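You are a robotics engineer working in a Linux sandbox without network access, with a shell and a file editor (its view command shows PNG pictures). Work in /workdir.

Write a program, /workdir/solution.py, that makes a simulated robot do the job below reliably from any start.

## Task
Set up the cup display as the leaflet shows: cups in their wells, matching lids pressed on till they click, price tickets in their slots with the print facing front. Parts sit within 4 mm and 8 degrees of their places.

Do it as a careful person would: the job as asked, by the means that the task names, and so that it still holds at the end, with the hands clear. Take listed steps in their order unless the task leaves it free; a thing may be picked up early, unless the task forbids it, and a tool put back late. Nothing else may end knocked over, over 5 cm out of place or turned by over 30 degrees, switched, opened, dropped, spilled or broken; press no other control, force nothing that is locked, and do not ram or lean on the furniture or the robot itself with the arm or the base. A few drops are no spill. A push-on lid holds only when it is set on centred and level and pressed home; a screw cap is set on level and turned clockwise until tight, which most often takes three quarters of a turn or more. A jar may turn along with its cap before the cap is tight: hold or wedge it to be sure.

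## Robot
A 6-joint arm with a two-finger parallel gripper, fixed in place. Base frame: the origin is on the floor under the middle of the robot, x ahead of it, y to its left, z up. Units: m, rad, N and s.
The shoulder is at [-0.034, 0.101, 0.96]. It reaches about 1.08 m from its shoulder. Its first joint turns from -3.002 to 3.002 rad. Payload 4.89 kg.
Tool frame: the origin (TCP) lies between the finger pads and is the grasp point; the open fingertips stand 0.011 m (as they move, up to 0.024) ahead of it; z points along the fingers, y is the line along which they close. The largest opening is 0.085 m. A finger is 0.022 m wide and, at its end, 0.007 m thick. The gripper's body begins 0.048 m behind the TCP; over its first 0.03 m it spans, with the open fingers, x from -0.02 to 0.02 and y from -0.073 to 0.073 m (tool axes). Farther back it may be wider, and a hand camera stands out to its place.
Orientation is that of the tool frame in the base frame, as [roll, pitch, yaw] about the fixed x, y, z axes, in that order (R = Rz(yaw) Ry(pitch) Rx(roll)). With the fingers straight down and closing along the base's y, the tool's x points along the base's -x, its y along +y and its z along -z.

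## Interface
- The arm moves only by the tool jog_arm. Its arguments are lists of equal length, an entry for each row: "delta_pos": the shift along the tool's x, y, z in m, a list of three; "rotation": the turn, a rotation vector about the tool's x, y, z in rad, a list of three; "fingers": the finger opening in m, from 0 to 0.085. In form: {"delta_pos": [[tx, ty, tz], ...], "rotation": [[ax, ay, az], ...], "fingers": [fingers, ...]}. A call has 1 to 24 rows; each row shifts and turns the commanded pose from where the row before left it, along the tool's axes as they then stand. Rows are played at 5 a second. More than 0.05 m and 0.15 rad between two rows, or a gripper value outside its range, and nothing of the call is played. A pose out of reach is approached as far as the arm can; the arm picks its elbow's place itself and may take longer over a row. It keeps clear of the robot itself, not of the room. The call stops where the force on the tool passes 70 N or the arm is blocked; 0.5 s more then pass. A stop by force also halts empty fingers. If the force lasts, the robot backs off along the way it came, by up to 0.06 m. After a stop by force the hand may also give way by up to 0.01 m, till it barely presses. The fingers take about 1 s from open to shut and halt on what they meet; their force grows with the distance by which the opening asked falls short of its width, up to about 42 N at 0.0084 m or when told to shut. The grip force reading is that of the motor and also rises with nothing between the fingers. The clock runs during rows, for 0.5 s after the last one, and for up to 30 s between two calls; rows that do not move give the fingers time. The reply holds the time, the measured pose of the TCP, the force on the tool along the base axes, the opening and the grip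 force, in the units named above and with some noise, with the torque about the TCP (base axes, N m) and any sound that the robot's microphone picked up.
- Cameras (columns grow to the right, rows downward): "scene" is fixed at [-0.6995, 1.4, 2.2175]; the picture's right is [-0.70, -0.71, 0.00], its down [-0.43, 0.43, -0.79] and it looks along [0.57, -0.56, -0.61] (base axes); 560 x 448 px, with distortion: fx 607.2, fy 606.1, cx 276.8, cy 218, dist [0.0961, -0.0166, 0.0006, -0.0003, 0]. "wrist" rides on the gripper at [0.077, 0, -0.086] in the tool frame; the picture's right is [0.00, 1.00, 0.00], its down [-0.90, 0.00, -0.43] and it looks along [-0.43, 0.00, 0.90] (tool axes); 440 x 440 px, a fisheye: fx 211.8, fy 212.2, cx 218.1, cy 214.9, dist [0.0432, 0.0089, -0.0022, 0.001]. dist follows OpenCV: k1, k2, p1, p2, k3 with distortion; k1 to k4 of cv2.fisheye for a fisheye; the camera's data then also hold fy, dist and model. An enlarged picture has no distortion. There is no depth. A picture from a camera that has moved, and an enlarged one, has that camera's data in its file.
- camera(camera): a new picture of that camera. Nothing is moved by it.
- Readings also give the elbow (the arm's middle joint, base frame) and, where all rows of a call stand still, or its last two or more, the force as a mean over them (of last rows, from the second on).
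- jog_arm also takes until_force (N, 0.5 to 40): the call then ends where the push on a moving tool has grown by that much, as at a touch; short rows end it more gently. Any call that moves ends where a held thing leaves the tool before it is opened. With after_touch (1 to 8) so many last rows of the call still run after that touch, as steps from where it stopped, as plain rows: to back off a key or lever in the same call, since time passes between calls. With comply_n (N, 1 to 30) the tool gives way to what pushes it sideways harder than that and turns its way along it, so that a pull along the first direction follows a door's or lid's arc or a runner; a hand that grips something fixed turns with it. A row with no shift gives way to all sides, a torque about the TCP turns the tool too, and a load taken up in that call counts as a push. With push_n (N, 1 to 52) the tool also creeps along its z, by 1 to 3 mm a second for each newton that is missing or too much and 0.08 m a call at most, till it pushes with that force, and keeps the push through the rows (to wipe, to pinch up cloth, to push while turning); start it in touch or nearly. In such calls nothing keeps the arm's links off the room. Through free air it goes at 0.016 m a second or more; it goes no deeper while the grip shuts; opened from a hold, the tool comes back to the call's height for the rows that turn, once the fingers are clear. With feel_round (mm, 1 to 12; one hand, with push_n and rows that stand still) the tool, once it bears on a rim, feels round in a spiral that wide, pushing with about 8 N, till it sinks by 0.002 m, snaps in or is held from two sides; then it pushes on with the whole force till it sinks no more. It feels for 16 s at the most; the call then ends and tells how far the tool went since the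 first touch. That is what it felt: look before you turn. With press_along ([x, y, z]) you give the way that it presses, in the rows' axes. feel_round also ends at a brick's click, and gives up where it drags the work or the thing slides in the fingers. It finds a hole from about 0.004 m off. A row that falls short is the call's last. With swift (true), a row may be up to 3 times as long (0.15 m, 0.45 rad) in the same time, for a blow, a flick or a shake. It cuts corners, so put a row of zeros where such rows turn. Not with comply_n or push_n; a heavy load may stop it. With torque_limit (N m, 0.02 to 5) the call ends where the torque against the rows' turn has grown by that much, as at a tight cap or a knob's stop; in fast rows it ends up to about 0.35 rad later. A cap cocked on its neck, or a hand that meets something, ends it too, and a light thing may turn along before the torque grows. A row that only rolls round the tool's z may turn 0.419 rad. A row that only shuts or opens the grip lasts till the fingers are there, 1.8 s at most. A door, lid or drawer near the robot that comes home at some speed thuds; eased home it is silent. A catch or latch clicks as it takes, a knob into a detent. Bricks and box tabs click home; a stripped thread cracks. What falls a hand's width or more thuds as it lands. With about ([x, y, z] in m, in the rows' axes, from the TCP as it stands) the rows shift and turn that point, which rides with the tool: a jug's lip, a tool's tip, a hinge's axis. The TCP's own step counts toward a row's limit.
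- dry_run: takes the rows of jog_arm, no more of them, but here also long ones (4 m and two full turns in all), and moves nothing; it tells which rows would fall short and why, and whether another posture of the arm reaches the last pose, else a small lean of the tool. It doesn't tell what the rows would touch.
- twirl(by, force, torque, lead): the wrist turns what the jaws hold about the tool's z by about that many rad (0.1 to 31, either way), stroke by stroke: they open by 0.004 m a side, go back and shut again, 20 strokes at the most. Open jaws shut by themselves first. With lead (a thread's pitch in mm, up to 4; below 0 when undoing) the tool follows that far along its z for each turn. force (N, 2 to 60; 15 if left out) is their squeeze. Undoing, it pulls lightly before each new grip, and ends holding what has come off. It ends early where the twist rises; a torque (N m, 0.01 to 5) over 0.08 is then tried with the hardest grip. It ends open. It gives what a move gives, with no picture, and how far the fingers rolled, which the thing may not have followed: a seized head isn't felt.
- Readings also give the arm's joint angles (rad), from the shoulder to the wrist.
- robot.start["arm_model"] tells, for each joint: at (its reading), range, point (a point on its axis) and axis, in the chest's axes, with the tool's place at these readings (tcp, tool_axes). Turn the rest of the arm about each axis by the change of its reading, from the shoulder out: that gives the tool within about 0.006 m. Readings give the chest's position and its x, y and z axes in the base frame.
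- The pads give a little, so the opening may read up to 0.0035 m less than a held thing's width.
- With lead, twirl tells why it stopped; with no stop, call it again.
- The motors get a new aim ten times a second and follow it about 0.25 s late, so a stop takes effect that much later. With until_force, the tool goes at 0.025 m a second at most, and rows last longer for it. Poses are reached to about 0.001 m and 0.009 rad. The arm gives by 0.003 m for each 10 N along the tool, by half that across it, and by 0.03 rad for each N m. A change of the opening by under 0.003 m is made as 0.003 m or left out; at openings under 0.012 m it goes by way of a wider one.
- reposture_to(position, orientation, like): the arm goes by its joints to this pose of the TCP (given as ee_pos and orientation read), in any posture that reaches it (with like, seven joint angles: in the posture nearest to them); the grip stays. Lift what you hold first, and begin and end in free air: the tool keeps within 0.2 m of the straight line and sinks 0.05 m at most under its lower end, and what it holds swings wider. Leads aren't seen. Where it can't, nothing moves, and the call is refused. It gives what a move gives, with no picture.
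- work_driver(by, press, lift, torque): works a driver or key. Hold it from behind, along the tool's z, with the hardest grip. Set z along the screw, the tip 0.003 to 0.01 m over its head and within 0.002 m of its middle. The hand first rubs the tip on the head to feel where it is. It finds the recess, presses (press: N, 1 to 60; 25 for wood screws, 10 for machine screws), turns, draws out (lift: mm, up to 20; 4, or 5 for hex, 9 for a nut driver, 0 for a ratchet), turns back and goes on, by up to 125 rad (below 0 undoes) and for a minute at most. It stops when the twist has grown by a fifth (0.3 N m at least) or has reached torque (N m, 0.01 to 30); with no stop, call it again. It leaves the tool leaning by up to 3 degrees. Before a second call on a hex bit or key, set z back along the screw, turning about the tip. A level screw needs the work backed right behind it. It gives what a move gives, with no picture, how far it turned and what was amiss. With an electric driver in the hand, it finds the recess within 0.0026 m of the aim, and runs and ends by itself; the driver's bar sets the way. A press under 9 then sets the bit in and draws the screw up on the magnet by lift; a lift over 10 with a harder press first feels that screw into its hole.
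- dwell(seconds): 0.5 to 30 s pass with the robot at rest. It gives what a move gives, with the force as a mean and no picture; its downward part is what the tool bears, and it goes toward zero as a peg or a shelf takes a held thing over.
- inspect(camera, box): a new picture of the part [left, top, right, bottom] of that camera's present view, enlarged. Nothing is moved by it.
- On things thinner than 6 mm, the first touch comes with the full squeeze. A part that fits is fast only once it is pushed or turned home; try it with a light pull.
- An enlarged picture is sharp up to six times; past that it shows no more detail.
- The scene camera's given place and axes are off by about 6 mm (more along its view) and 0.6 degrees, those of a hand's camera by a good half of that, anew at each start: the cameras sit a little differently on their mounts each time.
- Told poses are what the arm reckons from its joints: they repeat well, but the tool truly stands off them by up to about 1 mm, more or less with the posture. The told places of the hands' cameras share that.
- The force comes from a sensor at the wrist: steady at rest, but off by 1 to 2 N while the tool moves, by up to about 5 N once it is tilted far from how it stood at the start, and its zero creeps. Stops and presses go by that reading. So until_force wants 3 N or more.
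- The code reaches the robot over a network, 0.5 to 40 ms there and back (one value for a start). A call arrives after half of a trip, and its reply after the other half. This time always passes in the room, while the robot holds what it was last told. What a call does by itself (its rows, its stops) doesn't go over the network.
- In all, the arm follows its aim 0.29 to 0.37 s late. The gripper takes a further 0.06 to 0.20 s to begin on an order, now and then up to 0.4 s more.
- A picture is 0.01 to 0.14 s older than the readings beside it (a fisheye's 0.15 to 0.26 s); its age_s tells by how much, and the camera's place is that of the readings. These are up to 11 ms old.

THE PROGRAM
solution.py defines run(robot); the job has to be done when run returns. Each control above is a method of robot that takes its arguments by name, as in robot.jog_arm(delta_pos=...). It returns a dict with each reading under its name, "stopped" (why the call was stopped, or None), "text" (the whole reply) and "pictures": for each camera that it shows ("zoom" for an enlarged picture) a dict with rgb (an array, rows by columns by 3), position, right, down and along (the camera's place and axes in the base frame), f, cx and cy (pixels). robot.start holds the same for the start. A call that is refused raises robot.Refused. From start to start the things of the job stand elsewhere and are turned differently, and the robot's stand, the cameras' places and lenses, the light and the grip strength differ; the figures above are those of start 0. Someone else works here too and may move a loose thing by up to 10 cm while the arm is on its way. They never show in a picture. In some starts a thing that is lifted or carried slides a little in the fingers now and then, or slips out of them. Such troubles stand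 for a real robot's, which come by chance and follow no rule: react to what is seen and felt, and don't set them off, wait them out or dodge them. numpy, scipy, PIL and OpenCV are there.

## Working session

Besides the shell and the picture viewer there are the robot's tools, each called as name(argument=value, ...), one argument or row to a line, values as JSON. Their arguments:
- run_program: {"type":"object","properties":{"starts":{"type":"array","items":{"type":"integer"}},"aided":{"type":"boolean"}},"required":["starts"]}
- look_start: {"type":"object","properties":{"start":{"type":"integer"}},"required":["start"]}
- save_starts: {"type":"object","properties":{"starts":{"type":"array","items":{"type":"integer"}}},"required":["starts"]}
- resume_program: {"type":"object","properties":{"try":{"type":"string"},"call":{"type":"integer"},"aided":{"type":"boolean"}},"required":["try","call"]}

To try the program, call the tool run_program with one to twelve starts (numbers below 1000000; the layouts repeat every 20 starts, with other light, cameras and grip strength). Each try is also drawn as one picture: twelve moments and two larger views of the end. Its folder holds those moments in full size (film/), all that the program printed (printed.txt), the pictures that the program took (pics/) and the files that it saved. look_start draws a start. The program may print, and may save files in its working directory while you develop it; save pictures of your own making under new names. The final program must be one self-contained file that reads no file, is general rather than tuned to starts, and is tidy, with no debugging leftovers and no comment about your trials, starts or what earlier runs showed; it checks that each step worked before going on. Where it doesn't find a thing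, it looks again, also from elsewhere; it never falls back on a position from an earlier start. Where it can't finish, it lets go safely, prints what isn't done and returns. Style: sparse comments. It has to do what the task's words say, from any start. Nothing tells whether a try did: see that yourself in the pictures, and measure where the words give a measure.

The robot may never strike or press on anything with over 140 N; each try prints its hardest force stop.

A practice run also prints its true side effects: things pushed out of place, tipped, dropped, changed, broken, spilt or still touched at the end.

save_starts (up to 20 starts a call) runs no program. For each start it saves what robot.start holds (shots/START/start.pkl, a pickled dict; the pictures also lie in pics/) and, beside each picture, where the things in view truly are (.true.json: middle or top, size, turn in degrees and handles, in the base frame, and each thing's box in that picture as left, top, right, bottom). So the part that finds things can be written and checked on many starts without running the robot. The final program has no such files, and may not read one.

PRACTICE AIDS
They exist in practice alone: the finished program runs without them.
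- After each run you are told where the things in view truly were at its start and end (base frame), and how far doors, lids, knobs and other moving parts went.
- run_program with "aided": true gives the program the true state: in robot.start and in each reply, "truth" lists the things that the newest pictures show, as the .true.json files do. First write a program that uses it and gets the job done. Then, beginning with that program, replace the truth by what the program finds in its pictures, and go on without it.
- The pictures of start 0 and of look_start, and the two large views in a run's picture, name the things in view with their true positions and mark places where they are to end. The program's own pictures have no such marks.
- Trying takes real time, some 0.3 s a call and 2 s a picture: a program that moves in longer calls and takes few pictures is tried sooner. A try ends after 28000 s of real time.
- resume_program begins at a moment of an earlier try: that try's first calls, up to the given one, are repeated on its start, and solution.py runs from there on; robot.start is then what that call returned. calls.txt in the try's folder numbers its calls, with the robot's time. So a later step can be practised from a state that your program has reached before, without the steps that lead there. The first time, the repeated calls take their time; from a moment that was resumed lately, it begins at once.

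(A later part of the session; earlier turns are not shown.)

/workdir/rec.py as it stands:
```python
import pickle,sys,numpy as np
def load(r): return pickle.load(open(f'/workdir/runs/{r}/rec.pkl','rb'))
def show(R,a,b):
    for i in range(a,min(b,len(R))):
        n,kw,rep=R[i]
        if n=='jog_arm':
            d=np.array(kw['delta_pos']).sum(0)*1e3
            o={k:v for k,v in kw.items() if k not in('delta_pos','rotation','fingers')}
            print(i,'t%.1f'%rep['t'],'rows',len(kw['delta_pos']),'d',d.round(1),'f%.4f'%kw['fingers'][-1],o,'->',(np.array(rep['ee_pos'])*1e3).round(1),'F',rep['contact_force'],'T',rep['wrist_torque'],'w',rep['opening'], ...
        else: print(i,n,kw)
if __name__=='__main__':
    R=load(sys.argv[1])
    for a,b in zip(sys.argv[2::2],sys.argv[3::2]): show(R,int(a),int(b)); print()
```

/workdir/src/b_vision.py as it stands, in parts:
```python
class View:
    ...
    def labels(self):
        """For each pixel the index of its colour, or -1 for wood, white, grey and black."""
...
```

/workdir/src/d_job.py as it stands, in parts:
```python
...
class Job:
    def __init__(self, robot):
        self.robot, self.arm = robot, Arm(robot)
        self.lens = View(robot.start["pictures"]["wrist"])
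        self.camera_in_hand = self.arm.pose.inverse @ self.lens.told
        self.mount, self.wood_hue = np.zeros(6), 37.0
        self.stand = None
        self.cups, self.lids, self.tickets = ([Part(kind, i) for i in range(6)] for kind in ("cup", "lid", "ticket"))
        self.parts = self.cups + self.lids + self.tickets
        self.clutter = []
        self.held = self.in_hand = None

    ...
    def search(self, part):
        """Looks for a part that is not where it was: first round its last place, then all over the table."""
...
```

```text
  [246 393s] sink short -1.0 off [ 0.23 -0.25] F [1.6, -0.7, 0.1]
  [249 396s] seated red ticket True sup 0.91 [ 0.1   0.41 -0.44] [ 0.1 -0.1 -0. ]
  [252 400s] confirm yellow ticket True sup 0.89 [467.21  64.94 753.3 ] [ 0.1 -0.   0.1]
  [255 405s] pick yellow ticket w 0.0022 f 26 yaw -90 in_hand [-0.42 -0.   33.8 ] [-127.1 -127.1    0.3]
  [257 408s] weigh_grip w 0.0022 sup [0.8, 0.77] change [-0.25  0.14  0.47] [ 0.2  0.2 -0. ]
  [261 414s] sink short -1.0 off [ 0.81 -0.07] F [1.3, -0.9, 0.6]
  [264 417s] seated yellow ticket False sup 0.38 [-0.89  0.03  0.05] [ 0.  -0.   0.3]
yellow ticket: it does not sit in its place
  [269 427s] confirm yellow ticket False sup 0.39 [550.87 202.35 756.7 ] [ 0.   0.7 -1.6]
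  [269 427s] confirm yellow ticket True sup 0.69 [551.87 201.22 753.55] [-0.   2.1 -0. ]
  [272 433s] pick yellow ticket w 0.0022 f 27 yaw -90 in_hand [-0.11  0.   33.45] [127.2 127.2   0.3]
  [274 434s] weigh_grip w 0.0022 sup [0.68, 0.71] change [ 0.16  0.22 -1.23] [0.3 0.4 0. ]
  [276 438s] sink short -1.8 off [0.41 0.15] F [1.5, -0.2, -0.1]
  [279 442s] seated yellow ticket True sup 1.00 [ 0.71  0.59 -0.4 ] [ 0.  -0.1  0.1]
The display is set up.
cpu 7.0 s

start 13: the program ran to its end; ended at 415 s after 281 calls; force stops 0; side effects: none; picture: runs/009_start13/film.png
truly, at the start (base frame, m): yellow cup middle [0.755, 0.49, 0.749], turned -90.0 degrees; red cup middle [0.67, 0.407, 0.752], turned -90.0 degrees; green cup middle [0.84, 0.407, 0.754], turned -90.0 degrees; orange cup middle [0.67, 0.49, 0.757], turned -90.0 degrees; blue cup middle [0.84, 0.49, 0.76], turned -90.0 degrees; purple cup middle [0.755, 0.407, 0.762], turned -90.0 degrees; yellow price ticket middle [0.667, 0.165, 0.752], turned -90.0 degrees; red price ticket middle [0.667, 0.034, 0.752], turned -90.0 degrees; green price ticket middle [0.667, 0.295, 0.752], turned -90.0 degrees; orange price ticket middle [0.667, -0.031, 0.752], turned -90.0 degrees; blue price ticket middle [0.667, 0.099, 0.752], turned -90.0 degrees; purple price ticket middle [0.667, 0.23, 0.752], turned -90.0 degrees; yellow lid middle [0.665, -0.228, 0.737], turned -90.0 degrees; red lid middle [0.839, -0.228, 0.737], turned -90.0 degrees; green lid middle [0.752, -0.143, 0.737], turned -90.0 degrees; orange lid middle [0.839, -0.143, 0.737], turned -90.0 degrees
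truly, at the end (base frame, m): yellow cup middle [0.82, 0.302, 0.771], turned -90.0 degrees; red cup middle [0.821, 0.235, 0.774], turned -94.0 degrees; green cup middle [0.821, 0.165, 0.776], turned -90.0 degrees; orange cup middle [0.821, 0.099, 0.779], turned -90.0 degrees; blue cup middle [0.821, 0.03, 0.782], turned -180.0 degrees; purple cup middle [0.82, -0.038, 0.784], turned -90.0 degrees; yellow price ticket middle [0.751, 0.302, 0.755], turned -90.0 degrees; red price ticket middle [0.751, 0.234, 0.755], turned -90.0 degrees; green price ticket middle [0.751, 0.167, 0.755], turned -90.0 degrees; orange price ticket middle [0.751, 0.098, 0.755], turned -90.0 degrees; blue price ticket middle [0.751, 0.03, 0.755], turned -90.0 degrees; purple price ticket middle [0.751, -0.037, 0.755], turned -90.0 degrees; yellow lid middle [0.82, 0.302, 0.787], turned -90.0 degrees; red lid middle [0.821, 0.235, 0.792], turned -70.0 degrees; green lid middle [0.821, 0.165, 0.797], turned -90.0 degrees; orange lid middle [0.821, 0.099, 0.803], turned -150.0 degrees
 [204 308s] confirm blue ticket True sup 1.00 [667.09  99.08 753.09] [ 0.1  0.3 -0. ]
  [207 313s] pick blue ticket w 0.0021 f 30 yaw -90 in_hand [ 0.41  0.   33.71] [127.2 127.2   0.1]
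  [209 316s] weigh_grip w 0.0021 sup [0.92, 0.59] change [-0.27  0.45  0.29] [ 0.3  0.3 -0. ]
  [211 319s] sink short -0.5 off [ 0.24 -0.22] F [0.1, -0.4, 0.7]
  [214 322s] seated blue ticket True sup 1.00 [ 0.27  0.18 -0.3 ] [ 0.1  0.2 -0.1]
  [217 326s] confirm orange ticket True sup 1.00 [666.97 -31.11 753.16] [ 0.   0.2 -0. ]
  [220 331s] pick orange ticket w 0.0021 f 30 yaw -90 in_hand [ 0.09  0.   34.04] [127.2 127.2   0.1]
  [222 334s] weigh_grip w 0.0021 sup [0.92, 0.92] change [-0.61  0.67  0.26] [ 0.3  0.3 -0. ]
  [224 336s] sink short 7.1 off [-0.24 -0.43] F [0.8, -0.2, -0.8]
  [226 338s] weigh_grip w 0.0021 sup [0.87, 0.77] change [-0.07  0.29 -0.18] [-0.1 -0.  -0. ]
  [229 342s] sink short -0.6 off [ 0.55 -0.4 ] F [0.1, -0.6, -0.3]
  [232 345s] seated orange ticket True sup 1.00 [ 0.25  0.1  -0.28] [ 0.1 -0.  -0. ]
  [235 349s] confirm green ticket True sup 1.00 [666.91 294.72 753.1 ] [0.1 0.1 0.1]
  [238 354s] pick green ticket w 0.0021 f 30 yaw -90 in_hand [ 0.22  0.   33.4 ] [-127.2 -127.2    0.3]
  [240 357s] weigh_grip w 0.0021 sup [0.9, 0.93] change [-0.21  0.57  0.33] [ 0.4  0.2 -0. ]
  [242 360s] sink short 7.0 off [-0.1   0.03] F [-0.8, -0.4, 0.1]
  [244 361s] weigh_grip w 0.0021 sup [0.78, 0.85] change [-0.19  0.5   0.05] [0.2 0.  0. ]
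  [248 366s] sink short -0.9 off [0.4  0.25] F [0.1, -0.3, 0.4]
  [251 370s] seated green ticket True sup 0.98 [ 0.37  0.6  -0.55] [0.1 0.4 0.1]
  [254 374s] confirm red ticket True sup 1.00 [667.08  33.73 753.07] [0.1 0.2 0.1]
  [257 379s] pick red ticket w 0.0021 f 30 yaw -90 in_hand [ 0.66  0.   33.43] [127.2 127.2   0.1]
  [259 382s] weigh_grip w 0.0021 sup [0.93, 0.93] change [-0.19  0.82 -0.03] [ 0.2  0.2 -0. ]
  [261 385s] sink short -0.5 off [ 0.28 -0.08] F [0.0, 0.2, 0.6]
  [264 389s] seated red ticket True sup 1.00 [ 0.26  0.54 -0.39] [ 0.  -0.   0.3]
  [267 392s] confirm yellow ticket True sup 1.00 [666.88 164.49 753.12] [ 0.   0.4 -0.1]
  [270 397s] pick yellow ticket w 0.0021 f 30 yaw -90 in_hand [-0.68 -0.   33.88] [127.2 127.2   0.1]
  [272 400s] weigh_grip w 0.0021 sup [0.88, 0.89] change [-0.13  0.58  0.68] [ 0.2  0.1 -0. ]
  [276 406s] sink short -1.0 off [1.02 0.48] F [0.1, -0.5, 0.0]
  [279 409s] seated yellow ticket True sup 1.00 [ 0.5   0.88 -0.43] [-0.1  0.2 -0.2]
The display is set up.
cpu 7.3 s

start 15: the program ran to its end; ended at 427 s after 296 calls; force stops 0; side effects: none; picture: runs/009_start15/film.png
truly, at the start (base frame, m): yellow cup middle [0.74, 0.347, 0.749], turned 1.0 degrees; red cup middle [0.67, 0.257, 0.752], turned -90.0 degrees; green cup middle [0.84, 0.257, 0.754], turned -90.0 degrees; orange cup middle [0.67, 0.34, 0.757], turned -90.0 degrees; blue cup middle [0.84, 0.34, 0.76], turned -90.0 degrees; purple cup middle [0.755, 0.257, 0.762], turned -90.0 degrees; yellow price ticket middle [0.667, 0.015, 0.752], turned -90.0 degrees; red price ticket middle [0.667, -0.116, 0.752], turned -90.0 degrees; green price ticket middle [0.667, 0.145, 0.752], turned -90.0 degrees; orange price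 ticket middle [0.667, -0.181, 0.752], turned -90.0 degrees; blue price ticket middle [0.667, -0.051, 0.752], turned -90.0 degrees; purple price ticket middle [0.667, 0.08, 0.752], turned -90.0 degrees; yellow lid middle [0.681, -0.374, 0.737], turned 92.0 degrees; red lid middle [0.839, -0.378, 0.737], turned -90.0 degrees; green lid middle [0.752, -0.293, 0.737], turned -90.0 degrees; orange lid middle [0.839, -0.293, 0.737], turned -90.0 degrees
truly, at the end (base frame, m): yellow cup middle [0.821, 0.152, 0.771], turned 1.0 degrees; red cup middle [0.82, 0.084, 0.774], turned -90.0 degrees; green cup middle [0.82, 0.016, 0.776], turned -90.0 degrees; orange cup middle [0.822, -0.051, 0.779], turned -90.0 degrees; blue cup middle [0.821, -0.119, 0.782], turned -91.0 degrees; purple cup middle [0.822, -0.187, 0.784], turned -90.0 degrees; yellow price ticket middle [0.751, 0.153, 0.755], turned -90.0 degrees; red price ticket middle [0.751, 0.084, 0.755], turned -90.0 degrees; green price ticket middle [0.751, 0.017, 0.755], turned -90.0 degrees; orange price ticket middle [0.751, -0.051, 0.755], turned -90.0 degrees; blue price ticket middle [0.751, -0.119, 0.755], turned -90.0 degrees; purple price ticket middle [0.751, -0.187, 0.755], turned -90.0 degrees; yellow lid middle [0.821, 0.152, 0.787], turned 91.0 degrees; red lid middle [0.82, 0.084, 0.792], turned -80.0 degrees; green lid middle [0.82, 0.016, 0.797], turned -90.0 degrees; orange lid middle [0.822, -0.051, 0.803], turned -145.0 degrees
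324s] sink short -0.6 off [-0.04 -0.11] F [0.0, 0.0, 0.5]
  [225 327s] seated purple ticket True sup 0.94 [ 0.21 -0.53 -0.66] [ 0.5  0.6 -0.2]
  [228 331s] confirm blue ticket True sup 1.00 [667.52 -50.8  754.24] [ 0.1  0.  -0. ]
  [231 336s] pick blue ticket w 0.0020 f 25 yaw -90 in_hand [ 0.14 -0.   34.06] [127.2 127.2   0.1]
  [233 338s] weigh_grip w 0.0020 sup [0.82, 0.72] change [-0.39  0.6   0.69] [0.3 0.3 0. ]
  [235 341s] sink short 8.2 off [-0.1  -0.36] F [-0.2, -0.2, -0.1]
  [237 342s] weigh_grip w 0.0020 sup [0.79, 0.83] change [ 0.22  0.16 -0.1 ] [-0.3  0.1  0. ]
  [239 346s] sink short -0.3 off [ 0.03 -0.05] F [0.2, 0.2, 1.0]
  [242 349s] seated blue ticket True sup 0.98 [-0.09  0.11 -0.27] [ 0.1  0.6 -0.2]
  [245 353s] confirm orange ticket True sup 1.00 [ 667.8  -181.21  754.25] [ 0.  -0.1 -0. ]
  [248 358s] pick orange ticket w 0.0020 f 26 yaw -90 in_hand [ 0.09  0.   33.25] [127.2 127.2   0.1]
  [250 360s] weigh_grip w 0.0020 sup [0.85, 0.7] change [-0.49  0.65  0.38] [0.  0.4 0. ]
  [252 364s] sink short -0.4 off [ 0.26 -0.5 ] F [0.1, 0.1, 0.2]
  [255 367s] seated orange ticket True sup 1.00 [-0.07  0.22 -0.1 ] [0.  0.1 0.1]
  [258 371s] confirm green ticket True sup 1.00 [667.67 145.27 754.24] [ 0.   0.1 -0.1]
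  [261 375s] pick green ticket w 0.0020 f 26 yaw -90 in_hand [-0.26 -0.   33.76] [-127.1 -127.1    0.4]
  [263 378s] weigh_grip w 0.0020 sup [0.7, 0.69] change [-0.67  0.34  0.41] [ 0.   0.2 -0. ]
  [265 382s] sink short -0.5 off [ 0.01 -0.42] F [-0.2, -0.2, 0.6]
  [268 385s] seated green ticket True sup 0.95 [ 0.03  0.39 -0.4 ] [ 0.1  0.3 -0. ]
  [271 389s] confirm red ticket True sup 1.00 [ 667.81 -115.99  754.2 ] [ 0.1  0.  -0. ]
  [274 394s] pick red ticket w 0.0020 f 26 yaw -90 in_hand [ 0.41  0.   34.3 ] [-127.3 -127.3    0.1]
  [276 397s] weigh_grip w 0.0020 sup [0.8, 0.82] change [-0.24  0.26  0.21] [ 0.6  0.5 -0. ]
  [278 401s] sink short -0.5 off [ 0.03 -0.24] F [0.2, 0.0, 1.0]
  [281 404s] seated red ticket True sup 0.92 [ 0.01 -0.18 -0.17] [ 0.1  0.3 -0.5]
  [284 408s] confirm yellow ticket True sup 1.00 [667.71  14.54 754.2 ] [ 0.1  0.  -0.1]
  [287 413s] pick yellow ticket w 0.0020 f 26 yaw -90 in_hand [-0.19 -0.   33.9 ] [-127.1 -127.1    0.4]
  [289 416s] weigh_grip w 0.0020 sup [0.75, 0.81] change [-0.22  0.52  0.09] [ 0.   0.4 -0. ]
  [291 419s] sink short -0.5 off [-0.3   0.43] F [-0.1, 0.3, 0.6]
  [294 422s] seated yellow ticket True sup 1.00 [-0.08  0.83 -0.17] [-0.2 -0.1  0.2]
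The display is set up.
cpu 7.0 s
```

```bash
cd /workdir; for s in 3 4 5 6 7 8 9 10 11 12 13 15; do echo "== $s"; grep -v "^  \[\|snap$\|^yc" runs/009_start$s/printed.txt | cut -c1-170; grep -h "survey" runs/009_start$s/printed.txt; grep -c snap runs/009_start$s/printed.txt; done
```

```text
== 3
  top press [0.0, 0.1, 4.6] ['snap']
  top press [0.5, 0.7, 4.4] ['snap']
  top press [-3.6, -0.7, 7.6] ['snap']
  top press [-1.6, -0.3, 6.5] ['snap']
  top press [1.6, 0.6, 2.7] ['snap']
The display is set up.
cpu 6.9 s
  [17 25s] survey [770.35 -17.3  732.54] [-0.1  0.3 -0. ] mount [ 0.29 -4.72  1.76 -2.81 -1.5   4.12] hue 35.3
16
== 4
green ticket: it does not sit in its place
The display is set up.
cpu 7.0 s
  [17 24s] survey [669.65  81.84 732.89] [-0.   0.2  0. ] mount [ 0.04  1.95 -4.56 -1.56 -1.99 -3.21] hue 36.7
6
== 5
The display is set up.
cpu 6.7 s
  [17 25s] survey [621.05 132.3  734.1 ] [-0.   0.3 -0. ] mount [ 2.12 -0.85 -6.45  5.43 -3.92 -2.95] hue 40.3
6
== 6
blue ticket: it does not go in
blue ticket: it was not found
orange ticket: it does not go in
orange ticket: it was not found
green ticket: the stand has moved
green ticket: it could not be taken
red ticket: it does not go in
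red ticket: it was not found
   ! 538 761.4 [0.5849, 0.0947, 0.8659] stopped in row 5: the held thing left the tool; the commanded pose is now the measured one None
yellow ticket: the way was cut short: stopped in row 5: the held thing left the tool; the commanded pose is now the measured one
yellow ticket: the stand has moved
Not done: yellow ticket, red ticket, green ticket, orange ticket, blue ticket
cpu 14.1 s
  [17 24s] survey [720.52  31.35 733.32] [0.  0.1 0. ] mount [-0.61  4.99 -0.34 -0.9  -3.11  1.21] hue 37.6
6
== 7
The display is set up.
cpu 6.7 s
  [17 24s] survey [771.44  32.49 734.23] [-0.   0.1  0. ] mount [-1.18  0.27  0.19 -3.09  2.6   3.17] hue 34.9
6
== 8
purple ticket: the stand has moved
purple ticket: it was not found
blue ticket: the stand has moved
   ! 325 467.2 [0.6006, -0.0622, 0.7729] stopped in row 3: the force on the tool passed its limit at 70 N (the readings are from after the stop); the commanded pose is no
blue ticket: it has left the fingers
orange ticket: the stand has moved
orange ticket: the stand has moved
green ticket: the stand has moved
green ticket: it could not be taken
red ticket: the stand has moved
red ticket: it was not found
yellow ticket: the stand has moved
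yellow ticket: the stand has moved
Not done: yellow ticket, red ticket, green ticket, orange ticket, blue ticket, purple ticket
cpu 13.1 s
  [17 26s] survey [670.51  82.56 734.8 ] [-0. -0. -0.] mount [ 0.61  1.08 -5.83  5.7  -7.7   1.03] hue 36.6
6
== 9
purple ticket: the stand has moved
purple ticket: the stand has moved
blue ticket: the stand has moved
blue ticket: it does not go in
orange ticket: it does not go in
orange ticket: it was not found
green ticket: the stand has moved
green ticket: it was not found
red ticket: the stand has moved
red ticket: it was not found
yellow ticket: it was not found
yellow ticket: it was not found
Not done: yellow ticket, red ticket, green ticket, orange ticket, blue ticket, purple ticket
cpu 108.1 s
  [17 25s] survey [720.44 131.46 733.81] [-0.1  0.2 -0. ] mount [ 0.62  2.72 -0.08  4.84 -8.97 -1.45] hue 44.0
6
== 10
   ! 188 299.5 [0.4877, 0.0169, 0.8822] stopped in row 6: the held thing left the tool; the commanded pose is now the measured one None
purple ticket: the way was cut short: stopped in row 6: the held thing left the tool; the commanded pose is now the measured one
blue ticket: it does not sit in its place
green ticket: it does not sit in its place
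green ticket: the stand has moved
red ticket: the stand has moved
red ticket: the stand has moved
   ! 364 562.4 [0.484, 0.0414, 0.866] stopped in row 5: the held thing left the tool; the commanded pose is now the measured one None
yellow ticket: the way was cut short: stopped in row 5: the held thing left the tool; the commanded pose is now the measured one
yellow ticket: it does not sit in its place
Not done: yellow ticket, red ticket, green ticket
cpu 9.4 s
  [17 25s] survey [620.8  -16.92 733.37] [0.1 0.1 0. ] mount [ 0.88 -0.41 -1.93  3.22  4.57 -2.27] hue 40.1
6
== 11
orange ticket: it does not sit in its place
yellow ticket: it does not sit in its place
yellow ticket: it was not found
Not done: yellow ticket
cpu 8.5 s
  [17 25s] survey [771.94 132.2  734.09] [ 0. -0.  0.] mount [-2.55 -1.53  0.82  7.9   1.58  2.07] hue 37.3
6
== 12
yellow ticket: it does not sit in its place
The display is set up.
cpu 7.0 s
  [17 25s] survey [621.03  32.44 733.54] [0.  0.1 0.1] mount [ 1.73  2.41  6.72 -1.23 -1.87 -1.42] hue 36.5
6
== 13
The display is set up.
cpu 7.3 s
  [17 24s] survey [820.34 131.83 733.3 ] [0.  0.1 0. ] mount [ 1.49 -0.08 -0.81 -1.41 -4.6  -8.93] hue 39.5
6
== 15
The display is set up.
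cpu 7.0 s
  [17 25s] survey [821.38 -17.57 734.41] [ 0.  -0.  -0.1] mount [-0.98  1.81 -3.42  0.26 -3.01  0.71] hue 36.9
6
```

```bash
cd /workdir; grep -n "seated\|ticket:" runs/009_start6/printed.txt | head -16; grep -A14 "confirm purple ticket" runs/009_start6/printed.txt | head -24; echo; grep  "seated" runs/009_start8/printed.txt;  grep -A10 "confirm purple ticket" runs/009_start8/printed.txt | head -12; echo;  grep  "seated" runs/009_start9/printed.txt
```

```text
7:  [31 46s] seated purple cup True sup 0.84 [ 0.07 -0.51  0.55] [ 0.6 -0.1 -0. ]
12:  [45 69s] seated blue cup True sup 0.85 [-0.06 -0.53  0.76] [ 0.5 -0.1 -0. ]
17:  [57 90s] seated orange cup True sup 0.84 [ 0.16 -0.06  0.18] [ 0.2  0.  -0. ]
22:  [70 109s] seated green cup True sup 0.84 [-0.09 -1.18  0.36] [ 0.5 -0.4 -0. ]
27:  [84 130s] seated red cup True sup 0.84 [-0.32 -0.92  0.46] [ 0.2 -0.4 -0. ]
32:  [97 149s] seated yellow cup True sup 0.79 [ 0.54 -0.32  0.  ] [ 0.2 -0.3 -0. ]
38:  [114 176s] seated purple lid True sup 0.96 [-0.63 -0.2  -1.08] [-0.2  0.  -0. ]
44:  [128 197s] seated blue lid True sup 0.99 [ 0.34  0.76 -1.45] [-0.5 -0.2  0. ]
50:  [142 220s] seated orange lid True sup 0.99 [ 0.41  0.43 -1.77] [-0.4 -0.1  0. ]
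56:  [156 243s] seated green lid True sup 0.86 [-0.21  0.18 -1.39] [-0.3 -0.3 -0. ]
62:  [172 269s] seated red lid True sup 0.99 [ 0.05  0.02 -1.21] [-0.6 -0.2  0. ]
68:  [188 296s] seated yellow lid True sup 1.00 [-0.31  0.61 -1.12] [-0.3 -0.2  0. ]
73:  [200 315s] seated purple ticket True sup 0.98 [-0.21  0.56 -0.55] [ 0.1 -0.3  0.4]
96:blue ticket: it does not go in
98:blue ticket: it was not found
121:orange ticket: it does not go in
  [190 298s] confirm purple ticket True sup 1.00 [566.69 129.41 753.25] [ 0.   0.1 -0. ]
  [193 303s] pick purple ticket w 0.0021 f 35 yaw -90 in_hand [ 0.68  0.   33.75] [-127.1 -127.1    0.3]
  [195 307s] weigh_grip w 0.0021 sup [0.81, 0.49] change [-0.66 -0.06  0.6 ] [-0.2  0.2  0. ]
  [197 311s] sink short -0.8 off [0.03 0.14] F [0.0, 0.0, 0.4]
  [200 315s] seated purple ticket True sup 0.98 [-0.21  0.56 -0.55] [ 0.1 -0.3  0.4]
  [203 318s] confirm blue ticket True sup 1.00 [566.41  -1.4  753.12] [ 0.1 -0.1  0.1]
  [206 323s] pick blue ticket w 0.0021 f 34 yaw -90 in_hand [-0.13 -0.   33.58] [-127.2 -127.2    0.2]
  [208 326s] weigh_grip w 0.0021 sup [0.55, 0.88] change [ 3.07 -0.12 -4.17] [-0.7 -1.2  0. ]
  [212 331s] sink short 8.7 off [-0.11  0.56] F [0.4, 3.3, 1.4]
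  [214 332s] weigh_grip w 0.0021 sup [0.64, 0.79] change [0.85 0.04 4.24] [-0.8  5.3  0. ]
  [216 334s] sink short 12.3 off [0.02 0.18] F [0.4, -0.2, 0.2]
  [218 336s] weigh_grip w 0.0021 sup [0.6, 0.88] change [ 2.74  0.54 -3.5 ] [ 0.4  2.1 -0. ]
  [221 339s] sink short 15.0 off [ 0.2  -0.48] F [1.3, 0.7, 1.0]
  [223 340s] weigh_grip w 0.0021 sup [0.58, 0.77] change [  4.91   0.01 -10.3 ] [-1.7  0.2  0.1]
  [227 345s] sink short 25.0 off [-0.35 -0.74] F [1.0, -0.6, 1.1]

  [31 48s] seated purple cup True sup 0.81 [-0.04  0.42  0.77] [0.5 0.  0. ]
  [43 69s] seated blue cup True sup 0.81 [-0.2  -0.22  0.61] [ 0.3  0.  -0. ]
  [55 89s] seated orange cup True sup 0.82 [ 0.38 -0.54  0.13] [-0.   0.3 -0. ]
  [69 110s] seated green cup True sup 0.83 [0.56 0.06 0.39] [ 0.3 -0.3  0. ]
  [83 131s] seated red cup True sup 0.84 [0.26 0.02 0.23] [ 0.2 -0.3 -0. ]
  [95 149s] seated yellow cup True sup 0.83 [ 0.07 -0.17 -0.1 ] [-0.5  0.1  0. ]
  [111 174s] seated purple lid True sup 0.99 [ 0.2  -0.11 -1.27] [-0.5  0.   0. ]
  [127 198s] seated blue lid True sup 0.99 [-0.43  0.41 -1.42] [-0.7  0.1  0. ]
  [141 220s] seated orange lid True sup 0.97 [ 0.32 -0.38 -1.69] [-0.3 -0.2  0. ]
  [158 246s] seated green lid True sup 0.93 [ 0.15 -0.07 -1.37] [-0.2 -0.1 -0. ]
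  [172 269s] seated red lid True sup 1.00 [-0.36 -0.02 -1.07] [-0.6 -0.1  0. ]
  [188 297s] seated yellow lid True sup 1.00 [-0.3   0.25 -1.23] [-0.4 -0.4  0. ]
  [190 299s] confirm purple ticket True sup 1.00 [516.47 180.4  754.63] [ 0.   0.1 -0. ]
  [193 303s] pick purple ticket w 0.0019 f 18 yaw -90 in_hand [ 0.43 -0.   33.58] [127.2 127.2   0.1]
  [195 307s] weigh_grip w 0.0019 sup [0.71, 0.84] change [ 6.22 -0.13 -7.06] [-0.5  5.3 -0. ]
  [199 312s] sink short 14.5 off [ 0.1  -0.37] F [1.1, -0.5, 1.4]
  [201 313s] weigh_grip w 0.0019 sup [0.61, 0.74] change [ 5.32  0.38 -6.83] [-0.8  3.9  0. ]
  [204 316s] sink short 19.6 off [ 0.03 -1.44] F [1.8, 0.7, 2.7]
  [206 318s] weigh_grip w 0.0019 sup [0.46, 0.67] change [  8.65   0.54 -10.17] [-0.3  6.4  0. ]
  [210 323s] sink short 15.3 off [-1.79 -1.  ] F [1.0, -0.4, 0.9]
  [212 324s] weigh_grip w 0.0019 sup [0.35, 0.53] change [  8.38   0.34 -14.8 ] [-0.7  2.   0.1]
  [216 328s] sink short 24.1 off [-0.23 -1.63] F [-0.4, 0.0, 3.4]
  [218 330s] weigh_grip w 0.0019 sup [0.45, 0.51] change [-0.55 -0.18 -0.29] [ 0.1 -0.1 -0.1]
--

  [29 50s] seated purple cup True sup 0.85 [ 0.38 -0.36  0.41] [ 0.5 -0.1 -0. ]
  [42 72s] seated blue cup True sup 0.81 [-0.63 -0.57  0.49] [ 0.4  0.  -0. ]
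  [56 96s] seated orange cup True sup 0.84 [-0.86 -1.13 -0.05] [ 0.3  0.1 -0. ]
  [68 115s] seated green cup True sup 0.83 [ 0.32 -0.6   0.11] [ 0.6 -0.5 -0. ]
  [85 141s] seated red cup True sup 0.82 [0.1  0.18 0.29] [ 0.5 -0.2 -0. ]
  [102 165s] seated yellow cup True sup 0.81 [ 0.13 -0.75  0.48] [-0.6 -0.1  0. ]
  [118 193s] seated purple lid True sup 0.94 [ 0.18  0.58 -1.38] [-0.2  0.   0. ]
  [134 217s] seated blue lid True sup 0.98 [ 0.1  -0.19 -1.42] [-0.5 -0.1  0. ]
  [150 241s] seated orange lid True sup 0.99 [ 0.11  1.3  -1.72] [-0.3 -0.1  0. ]
  [165 265s] seated green lid True sup 0.88 [ 0.03 -0.49 -1.23] [-0.2 -0.2  0. ]
  [179 289s] seated red lid True sup 0.96 [ 0.07  0.43 -1.02] [-0.3 -0.3  0. ]
  [195 317s] seated yellow lid True sup 1.00 [-0.25  0.61 -1.01] [-0.3 -0.3  0. ]
```

```bash
cd /workdir; cat >> rec.py <<'EOF'
EOF
cat > pv.py <<'EOF'
import sys,cv2,numpy as np
from rec import load
def pic(R,i):
    p=R[i][2]['pictures']; k='zoom' if 'zoom' in p else list(p)[0]
    return p[k]
def sheet(ims,out,cols=3,scale=1.0,labels=None):
    ims=[cv2.resize(np.ascontiguousarray(im[...,:3]).astype(np.uint8),(int(440*scale),int(440*scale)),interpolation=cv2.INTER_AREA) for im in ims]
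    for k,im in enumerate(ims):
        if labels: cv2.putText(im,str(labels[k]),(4,16),0,0.5,(0,0,0),3); cv2.putText(im,str(labels[k]),(4,16),0,0.5,(255,255,255),1)
    while len(ims)%cols: ims.append(np.zeros_like(ims[0]))
    g=np.vstack([np.hstack(ims[i:i+cols]) for i in range(0,len(ims),cols)])
    cv2.imwrite(out,g[...,::-1])
if __name__=='__main__':
    ims=[];labs=[];R=None
    for a in sys.argv[3:]:
        if '_start' in a: R=load(a); name=a
        else: ims.append(pic(R,int(a))['rgb']); labs.append(name[3:]+' '+a)
    sheet(ims,'/workdir/tmp/v.png',int(sys.argv[1]),float(sys.argv[2]),labs)
EOF
grep "weigh_grip" runs/009_start9/printed.txt | sed -n 13,16p; grep "weigh_grip" runs/009_start11/printed.txt | sed -n 13,16p; python3 pv.py 3 1 009_start6 195 208 214 009_start8 195 201 206 009_start11 223 253 268; python3 rec.py 009_start8 191 200
```

```text
  [203 330s] weigh_grip w 0.0020 sup [0.75, 0.72] change [-0.15 -0.07  0.55] [-0.3  0.4 -0. ]
  [209 336s] weigh_grip w 0.0020 sup [0.61, 0.81] change [ 5.2   1.06 -6.1 ] [-0.4  4.6  0.1]
  [213 340s] weigh_grip w 0.0020 sup [0.49, 0.63] change [ 4.71  0.56 -5.49] [-0.4  3.8 -0. ]
  [219 345s] weigh_grip w 0.0020 sup [0.37, 0.64] change [6.78 0.27 1.35] [-0.5 -9.5  0.1]
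  [196 310s] weigh_grip w 0.0020 sup [0.54, 0.7] change [-5.14  0.59 10.94] [-0.6  2.4  0.1]
  [210 330s] weigh_grip w 0.0020 sup [0.58, 0.6] change [-0.27  0.32 -0.08] [-0.2  0.1  0.1]
  [223 349s] weigh_grip w 0.0020 sup [0.35, 0.67] change [-10.63   0.85  15.93] [-0.6 -7.4  0.1]
  [240 375s] weigh_grip w 0.0020 sup [0.57, 0.7] change [-3.72  0.47  7.99] [-0.5  2.6  0.1]
191 t299.9 rows 2 d [ 0.4 -0.2 15. ] f0.0140 {} -> [517.1 179.8 818.3] F [-0.6, -0.6, 1.1] T [0.08, -0.09, 0.02] w 0.0134 0.0  
192 t301.8 rows 6 d [ 0.2 -0.2 29.9] f0.0140 {'until_force': 5} -> [516.9 179.9 788.2] F [0.6, -0.1, 0.5] T [0.01, 0.08, 0.02] w 0.0134 0.0  
193 t303.4 rows 4 d [0. 0. 0.] f0.0000 {} -> [516.9 179.9 788.2] F [0.3, -0.2, 0.7] T [0.03, 0.04, 0.03] w 0.0019 17.6  
194 t307.3 rows 16 d [-267.8   83.9  -27.2] f0.0000 {} -> [600.8 -86.7 815.4] F [-0.2, 0.1, 0.0] T [-0.01, -0.04, 0.03] w 0.0019 18.0  
195 inspect {'camera': 'wrist', 'box': [142, 166, 292, 317]}
196 t308.6 rows 3 d [-3.5  0.2 17.6] f0.0000 {} -> [601.4 -90.3 799.3] F [0.8, -0.1, 2.5] T [0.12, -0.03, 0.04] w 0.0019 17.6  
197 t309.7 rows 2 d [-0.7 -0.5  0.1] f0.0000 {} -> [601.2 -90.7 799.3] F [0.2, 1.4, 3.4] T [0.13, 0.04, 0.01] w 0.0019 17.7  
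198 t310.8 rows 2 d [-0.4 -0.3  0. ] f0.0000 {} -> [600.6 -91.6 799.3] F [1.0, 1.5, 3.7] T [0.06, 0.01, 0.03] w 0.0019 17.8  
199 t311.9 rows 8 d [ 1.4  0.  15.9] f0.0000 {'until_force': 4} -> [600.8 -91.6 799.3] F [1.1, -0.5, 1.4] T [0.05, 0.05, 0.03] w 0.0019 18.0 stopped in row 3: the force on the tool changed by as much a 
```

View /workdir/tmp/v.png

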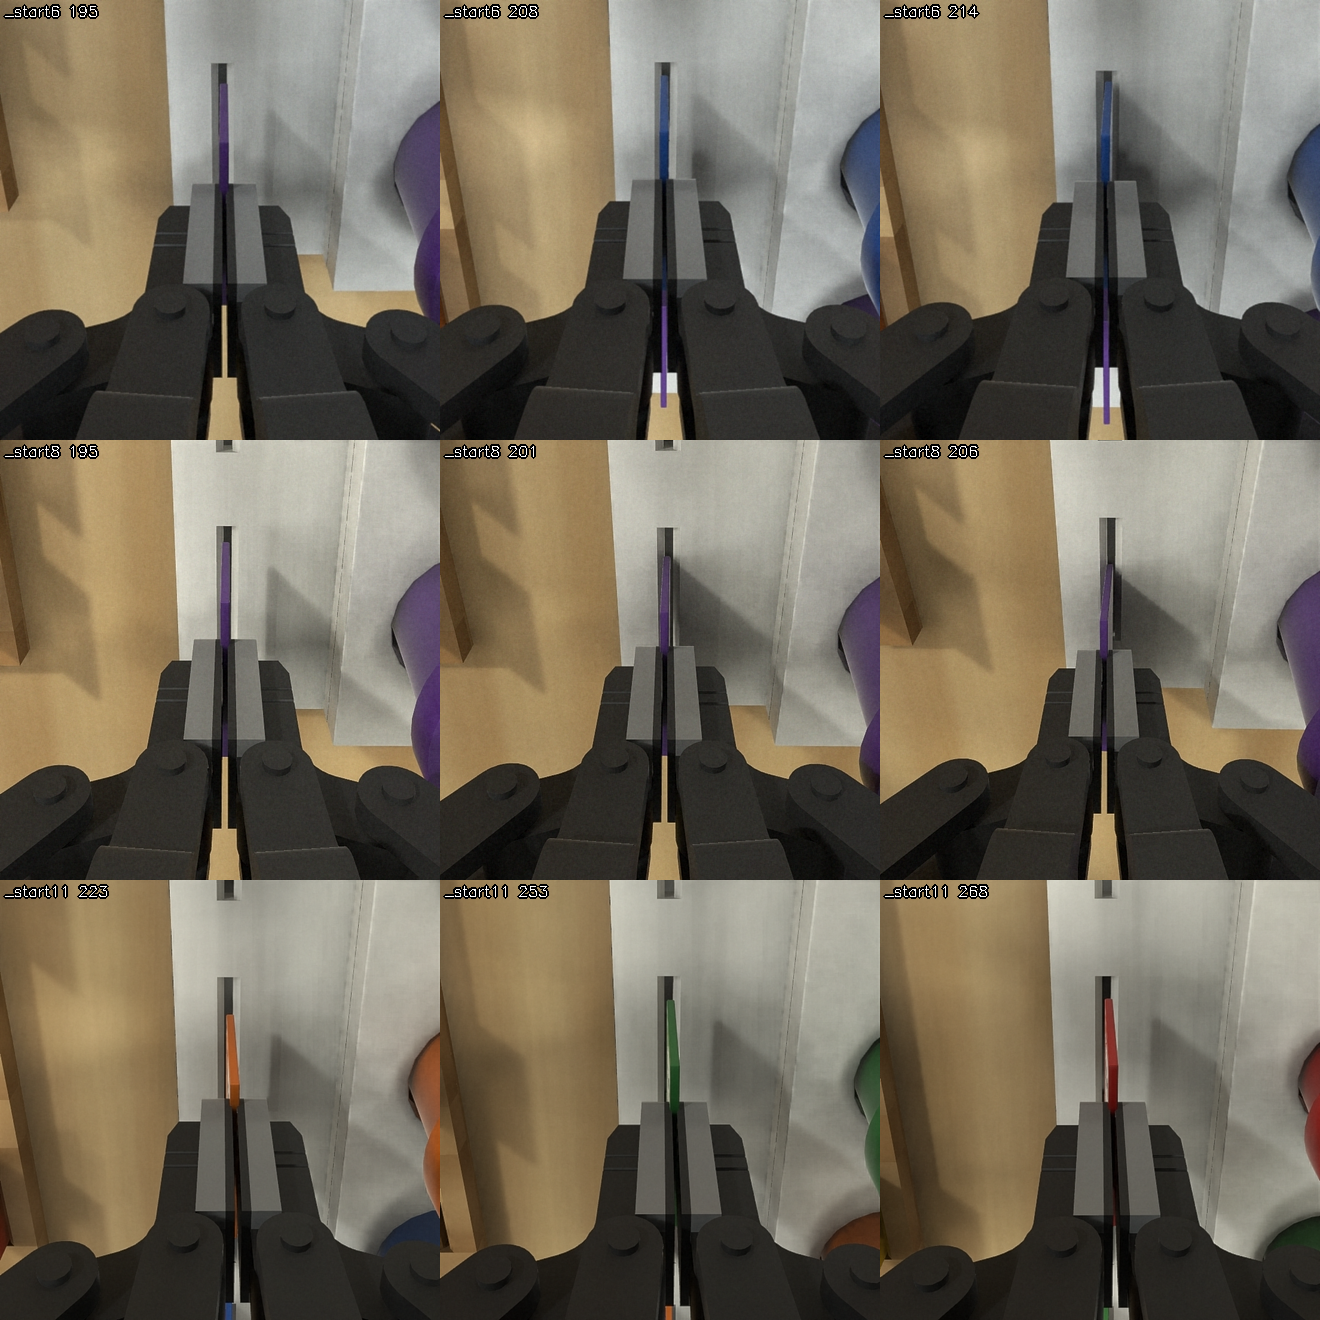

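```bash
cd /workdir; python3 rec.py 009_start6 535 539; python3 rec.py 009_start10 185 189 361 365; python3 - <<'EOF'
import re,glob,numpy as np
for f in sorted(glob.glob('/workdir/runs/00[89]*/printed.txt')):
    last=None
    for l in open(f):
        m=re.search(r'pick (\w+ \w+)',l)
        if m: last=m.group(1); first=True
        m=re.search(r'\[(\d+) (\d+)s\] weigh_grip w (\S+) sup (\[.*?\]) change \[(.*?)\] \[(.*?)\]',l)
        if m and last and 'ticket' not in last:
            d=np.array(m.group(5).split(),float); r=np.array(m.group(6).split(),float)
            if abs(d[0])>1.5 or abs(d[2])>1.3 or np.abs(r).max()>1.5 or not first: print(f.split('/')[-2],last,l.strip())
            first=False
EOF
```

```text
535 t756.3 rows 2 d [-0.2  0.3 15.1] f0.0140 {} -> [565.5  63.7 816.7] F [0.4, 0.0, 0.6] T [0.0, 0.04, 0.02] w 0.0136 0.1  
536 t758.1 rows 6 d [ 0.   0.2 30. ] f0.0140 {'until_force': 5} -> [565.9  63.2 787. ] F [0.1, 0.2, 0.7] T [-0.03, 0.0, 0.02] w 0.0136 0.1  
537 t759.8 rows 4 d [0. 0. 0.] f0.0000 {} -> [566.   63.2 787. ] F [0.8, 0.1, 0.8] T [-0.02, -0.04, 0.01] w 0.0021 34.4  
538 t761.4 rows 12 d [137.3  84.3 -27.7] f0.0000 {} -> [584.9  94.7 865.9] F [0.5, -0.3, 0.0] T [0.03, 0.05, 0.01] w 0.0 32.8 stopped in row 5: the held thing left the tool; the commande 

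185 t294.8 rows 6 d [-0.1 -0.1 30. ] f0.0140 {'until_force': 5} -> [467.4  81.6 787. ] F [0.1, -0.2, 0.5] T [0.05, 0.02, 0.02] w 0.0144 0.0  
186 t295.9 rows 2 d [-0.1 -0.  -0. ] f0.0140 {} -> [467.4  81.6 787. ] F [-0.3, -0.2, 0.4] T [0.06, -0.03, 0.01] w 0.0144 0.0  
187 t297.8 rows 4 d [0. 0. 0.] f0.0000 {} -> [467.4  81.6 787. ] F [-0.3, -0.2, 0.5] T [0.06, 0.0, 0.01] w 0.0019 31.6  
188 t299.5 rows 15 d [-266.    84.1  -27. ] f0.0000 {} -> [487.7  16.9 882.2] F [0.0, 0.5, 0.0] T [-0.08, 0.01, 0.01] w 0.0 30.8 stopped in row 6: the held thing left the tool; the commande 

361 t556.8 rows 2 d [-0.4  0.3 15.1] f0.0140 {} -> [467.4  14.5 817.7] F [-0.4, 0.1, 0.2] T [0.0, -0.05, 0.01] w 0.0134 0.0  
362 t558.8 rows 7 d [ 0.  -0.  30.1] f0.0140 {'until_force': 5} -> [467.7  14.5 787. ] F [0.0, 0.2, 0.7] T [-0.02, -0.01, 0.01] w 0.0134 0.0  
363 t560.9 rows 4 d [0. 0. 0.] f0.0000 {} -> [467.6  14.5 786.9] F [-0.3, 0.1, 0.3] T [0.0, -0.01, 0.02] w 0.0019 31.5  
364 t562.4 rows 12 d [137.3  83.8 -27.1] f0.0000 {} -> [484.   41.4 866. ] F [-0.5, -0.2, 0.2] T [0.04, -0.1, 0.0] w 0.0 30.3 stopped in row 5: the held thing left the tool; the commande 

008_start1 blue cup [36 58s] weigh_grip w 0.0504 sup [0.57, 0.77] change [ 0.74 -0.74 -1.83] [ 2.5  0.6 -0. ]
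008_start1 green cup [64 101s] weigh_grip w 0.0437 sup [0.6, 0.79] change [ 0.24 -0.73 -1.81] [ 2.2  0.3 -0. ]
```

```bash
cd /workdir; grep -h "confirm.*\(cup\|lid\) False\|search.*\(cup\|lid\)" runs/00[89]*/printed.txt | head; sed -n 186,190p runs/009_start10/calls.txt | cut -c1-200; cat > solution.py <<'EOF'
import pickle
def run(robot):
    out=[]
    for i in range(8):
        r=robot.jog_arm(delta_pos=[[0,0,-0.005]]*2,rotation=[[0,0,0]]*2,fingers=[0.0]*2)
        print(r['t'],r['ee_pos'],r['contact_force'],r['opening'],r['finger_force'],r['stopped'],r.get('heard'))
        out.append(('inspect',{},robot.inspect(camera='wrist',box=[142,166,292,317])))
    pickle.dump(out,open('rec.pkl','wb'))
EOF
```

```text
  [73 112s] confirm red cup False sup 0.06 [671.47 406.87 752.83] [ 0.   0.  -0.2]
186 295.9 s jog_arm
187 297.8 s jog_arm
188 299.5 s jog_arm
189 301.1 s jog_arm
190 303.0 s jog_arm
```

resume_program(
  try="009_start10",
  call=187,
)

```text
start 10: the program ran to its end; ended at 307 s after 16 calls; force stops 0; side effects: none; picture: runs/010_start10/film.png
truly, at the start (base frame, m): yellow cup middle [0.545, 0.33, 0.749], turned -72.0 degrees; red cup middle [0.47, 0.257, 0.752], turned -90.0 degrees; green cup middle [0.64, 0.257, 0.754], turned -90.0 degrees; orange cup middle [0.47, 0.34, 0.757], turned -90.0 degrees; blue cup middle [0.64, 0.34, 0.76], turned -90.0 degrees; purple cup middle [0.555, 0.257, 0.762], turned -90.0 degrees; yellow price ticket middle [0.467, 0.015, 0.752], turned -90.0 degrees; red price ticket middle [0.467, -0.116, 0.752], turned -90.0 degrees; green price ticket middle [0.467, 0.145, 0.752], turned -90.0 degrees; orange price ticket middle [0.467, -0.181, 0.752], turned -90.0 degrees; blue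 price ticket middle [0.467, -0.051, 0.752], turned -90.0 degrees; purple price ticket middle [0.467, 0.08, 0.752], turned -90.0 degrees; yellow lid middle [0.465, -0.378, 0.737], turned -90.0 degrees; red lid middle [0.639, -0.378, 0.737], turned -90.0 degrees; green lid middle [0.552, -0.293, 0.737], turned -90.0 degrees; orange lid middle [0.639, -0.293, 0.737], turned -90.0 degrees
truly, at the end (base frame, m): yellow cup middle [0.621, 0.153, 0.771], turned -73.0 degrees; red cup middle [0.621, 0.084, 0.774], turned -90.0 degrees; green cup middle [0.621, 0.016, 0.776], turned -90.0 degrees; orange cup middle [0.622, -0.051, 0.779], turned -90.0 degrees; blue cup middle [0.62, -0.119, 0.782], turned -90.0 degrees; yellow price ticket middle [0.467, 0.015, 0.752], turned -90.0 degrees; red price ticket middle [0.467, -0.116, 0.752], turned -90.0 degrees; green price ticket middle [0.467, 0.145, 0.752], turned -90.0 degrees; blue price ticket middle [0.467, -0.051, 0.752], turned -90.0 degrees; purple price ticket middle [0.468, 0.08, 0.752], turned -90.0 degrees; yellow lid middle [0.621, 0.153, 0.787], turned -90.0 degrees; red lid middle [0.621, 0.084, 0.792], turned -80.0 degrees; green lid middle [0.621, 0.016, 0.797], turned -90.0 degrees; orange lid middle [0.622, -0.051, 0.803], turned -150.0 degrees; blue lid middle [0.62, -0.119, 0.808], turned -90.0 degrees; purple lid middle [0.62, -0.189, 0.813], turned 31.0 degrees
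298.9 [0.4674, 0.0814, 0.7966] [-0.4, -0.4, -0.4] 0.0019 31.7 None None
300.0 [0.4676, 0.0813, 0.8072] [-0.1, 0.1, -0.5] 0.0019 32.2 None None
301.1 [0.4677, 0.0815, 0.8168] [0.1, -0.2, -0.6] 0.0019 31.1 None None
302.2 [0.4674, 0.0815, 0.8269] [-0.5, 0.1, -0.4] 0.0019 31.3 None None
303.5 [0.4673, 0.0814, 0.837] [-0.1, 0.0, -0.7] 0.0 30.6 stopped in row 2: the held thing left the tool; the commanded pose is now the measured one None
304.6 [0.4672, 0.0816, 0.8473] [-0.5, 0.2, -0.7] 0.0 30.5 None None
305.7 [0.4675, 0.0815, 0.8572] [-0.3, -0.3, -0.2] 0.0 30.2 None None
306.8 [0.4674, 0.0814, 0.8668] [-0.6, 0.0, -0.5] 0.0 30.3 None None
```

```bash
cd /workdir; grep -l "confirm red cup False" runs/00[89]*/printed.txt; grep -h -A5 "confirm red cup False" runs/00[89]*/printed.txt; grep -h "^yc" runs/009_start13/printed.txt | cut -c1-120
```

```text
runs/009_start13/printed.txt
  [73 112s] confirm red cup False sup 0.06 [671.47 406.87 752.83] [ 0.   0.  -0.2]
  [73 112s] confirm red cup True sup 0.84 [706.17 354.19 752.98] [0.  0.  0.6]
  [75 113s] confirm red cup True sup 0.85 [706.01 354.4  753.26] [0.  0.  0.6]
  [78 118s] pick red cup w 0.0395 f 34 yaw -90 in_hand [-0.2  -0.   24.44] [-127.3 -127.3    0. ]
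  [80 121s] weigh_grip w 0.0395 sup [0.82, 0.82] change [ 0.64  0.26 -0.73] [ 0.1 -0.5  0. ]
  [83 125s] sink short 1.3 off [-0.25  0.43] F [0.4, -0.1, 0.6]
yc:[755 490] rc:[670 407] gc:[840 407] oc:[670 489] bc:[840 489] pc:[755 406] yl:[ 665 -228] rl:[ 840 -228] gl:[ 752 -14
```

```bash
cd /workdir; python3 pv.py 4 0.7 010_start10 0 1 2 3 4 5 6 7
```

```text
(no output)
```

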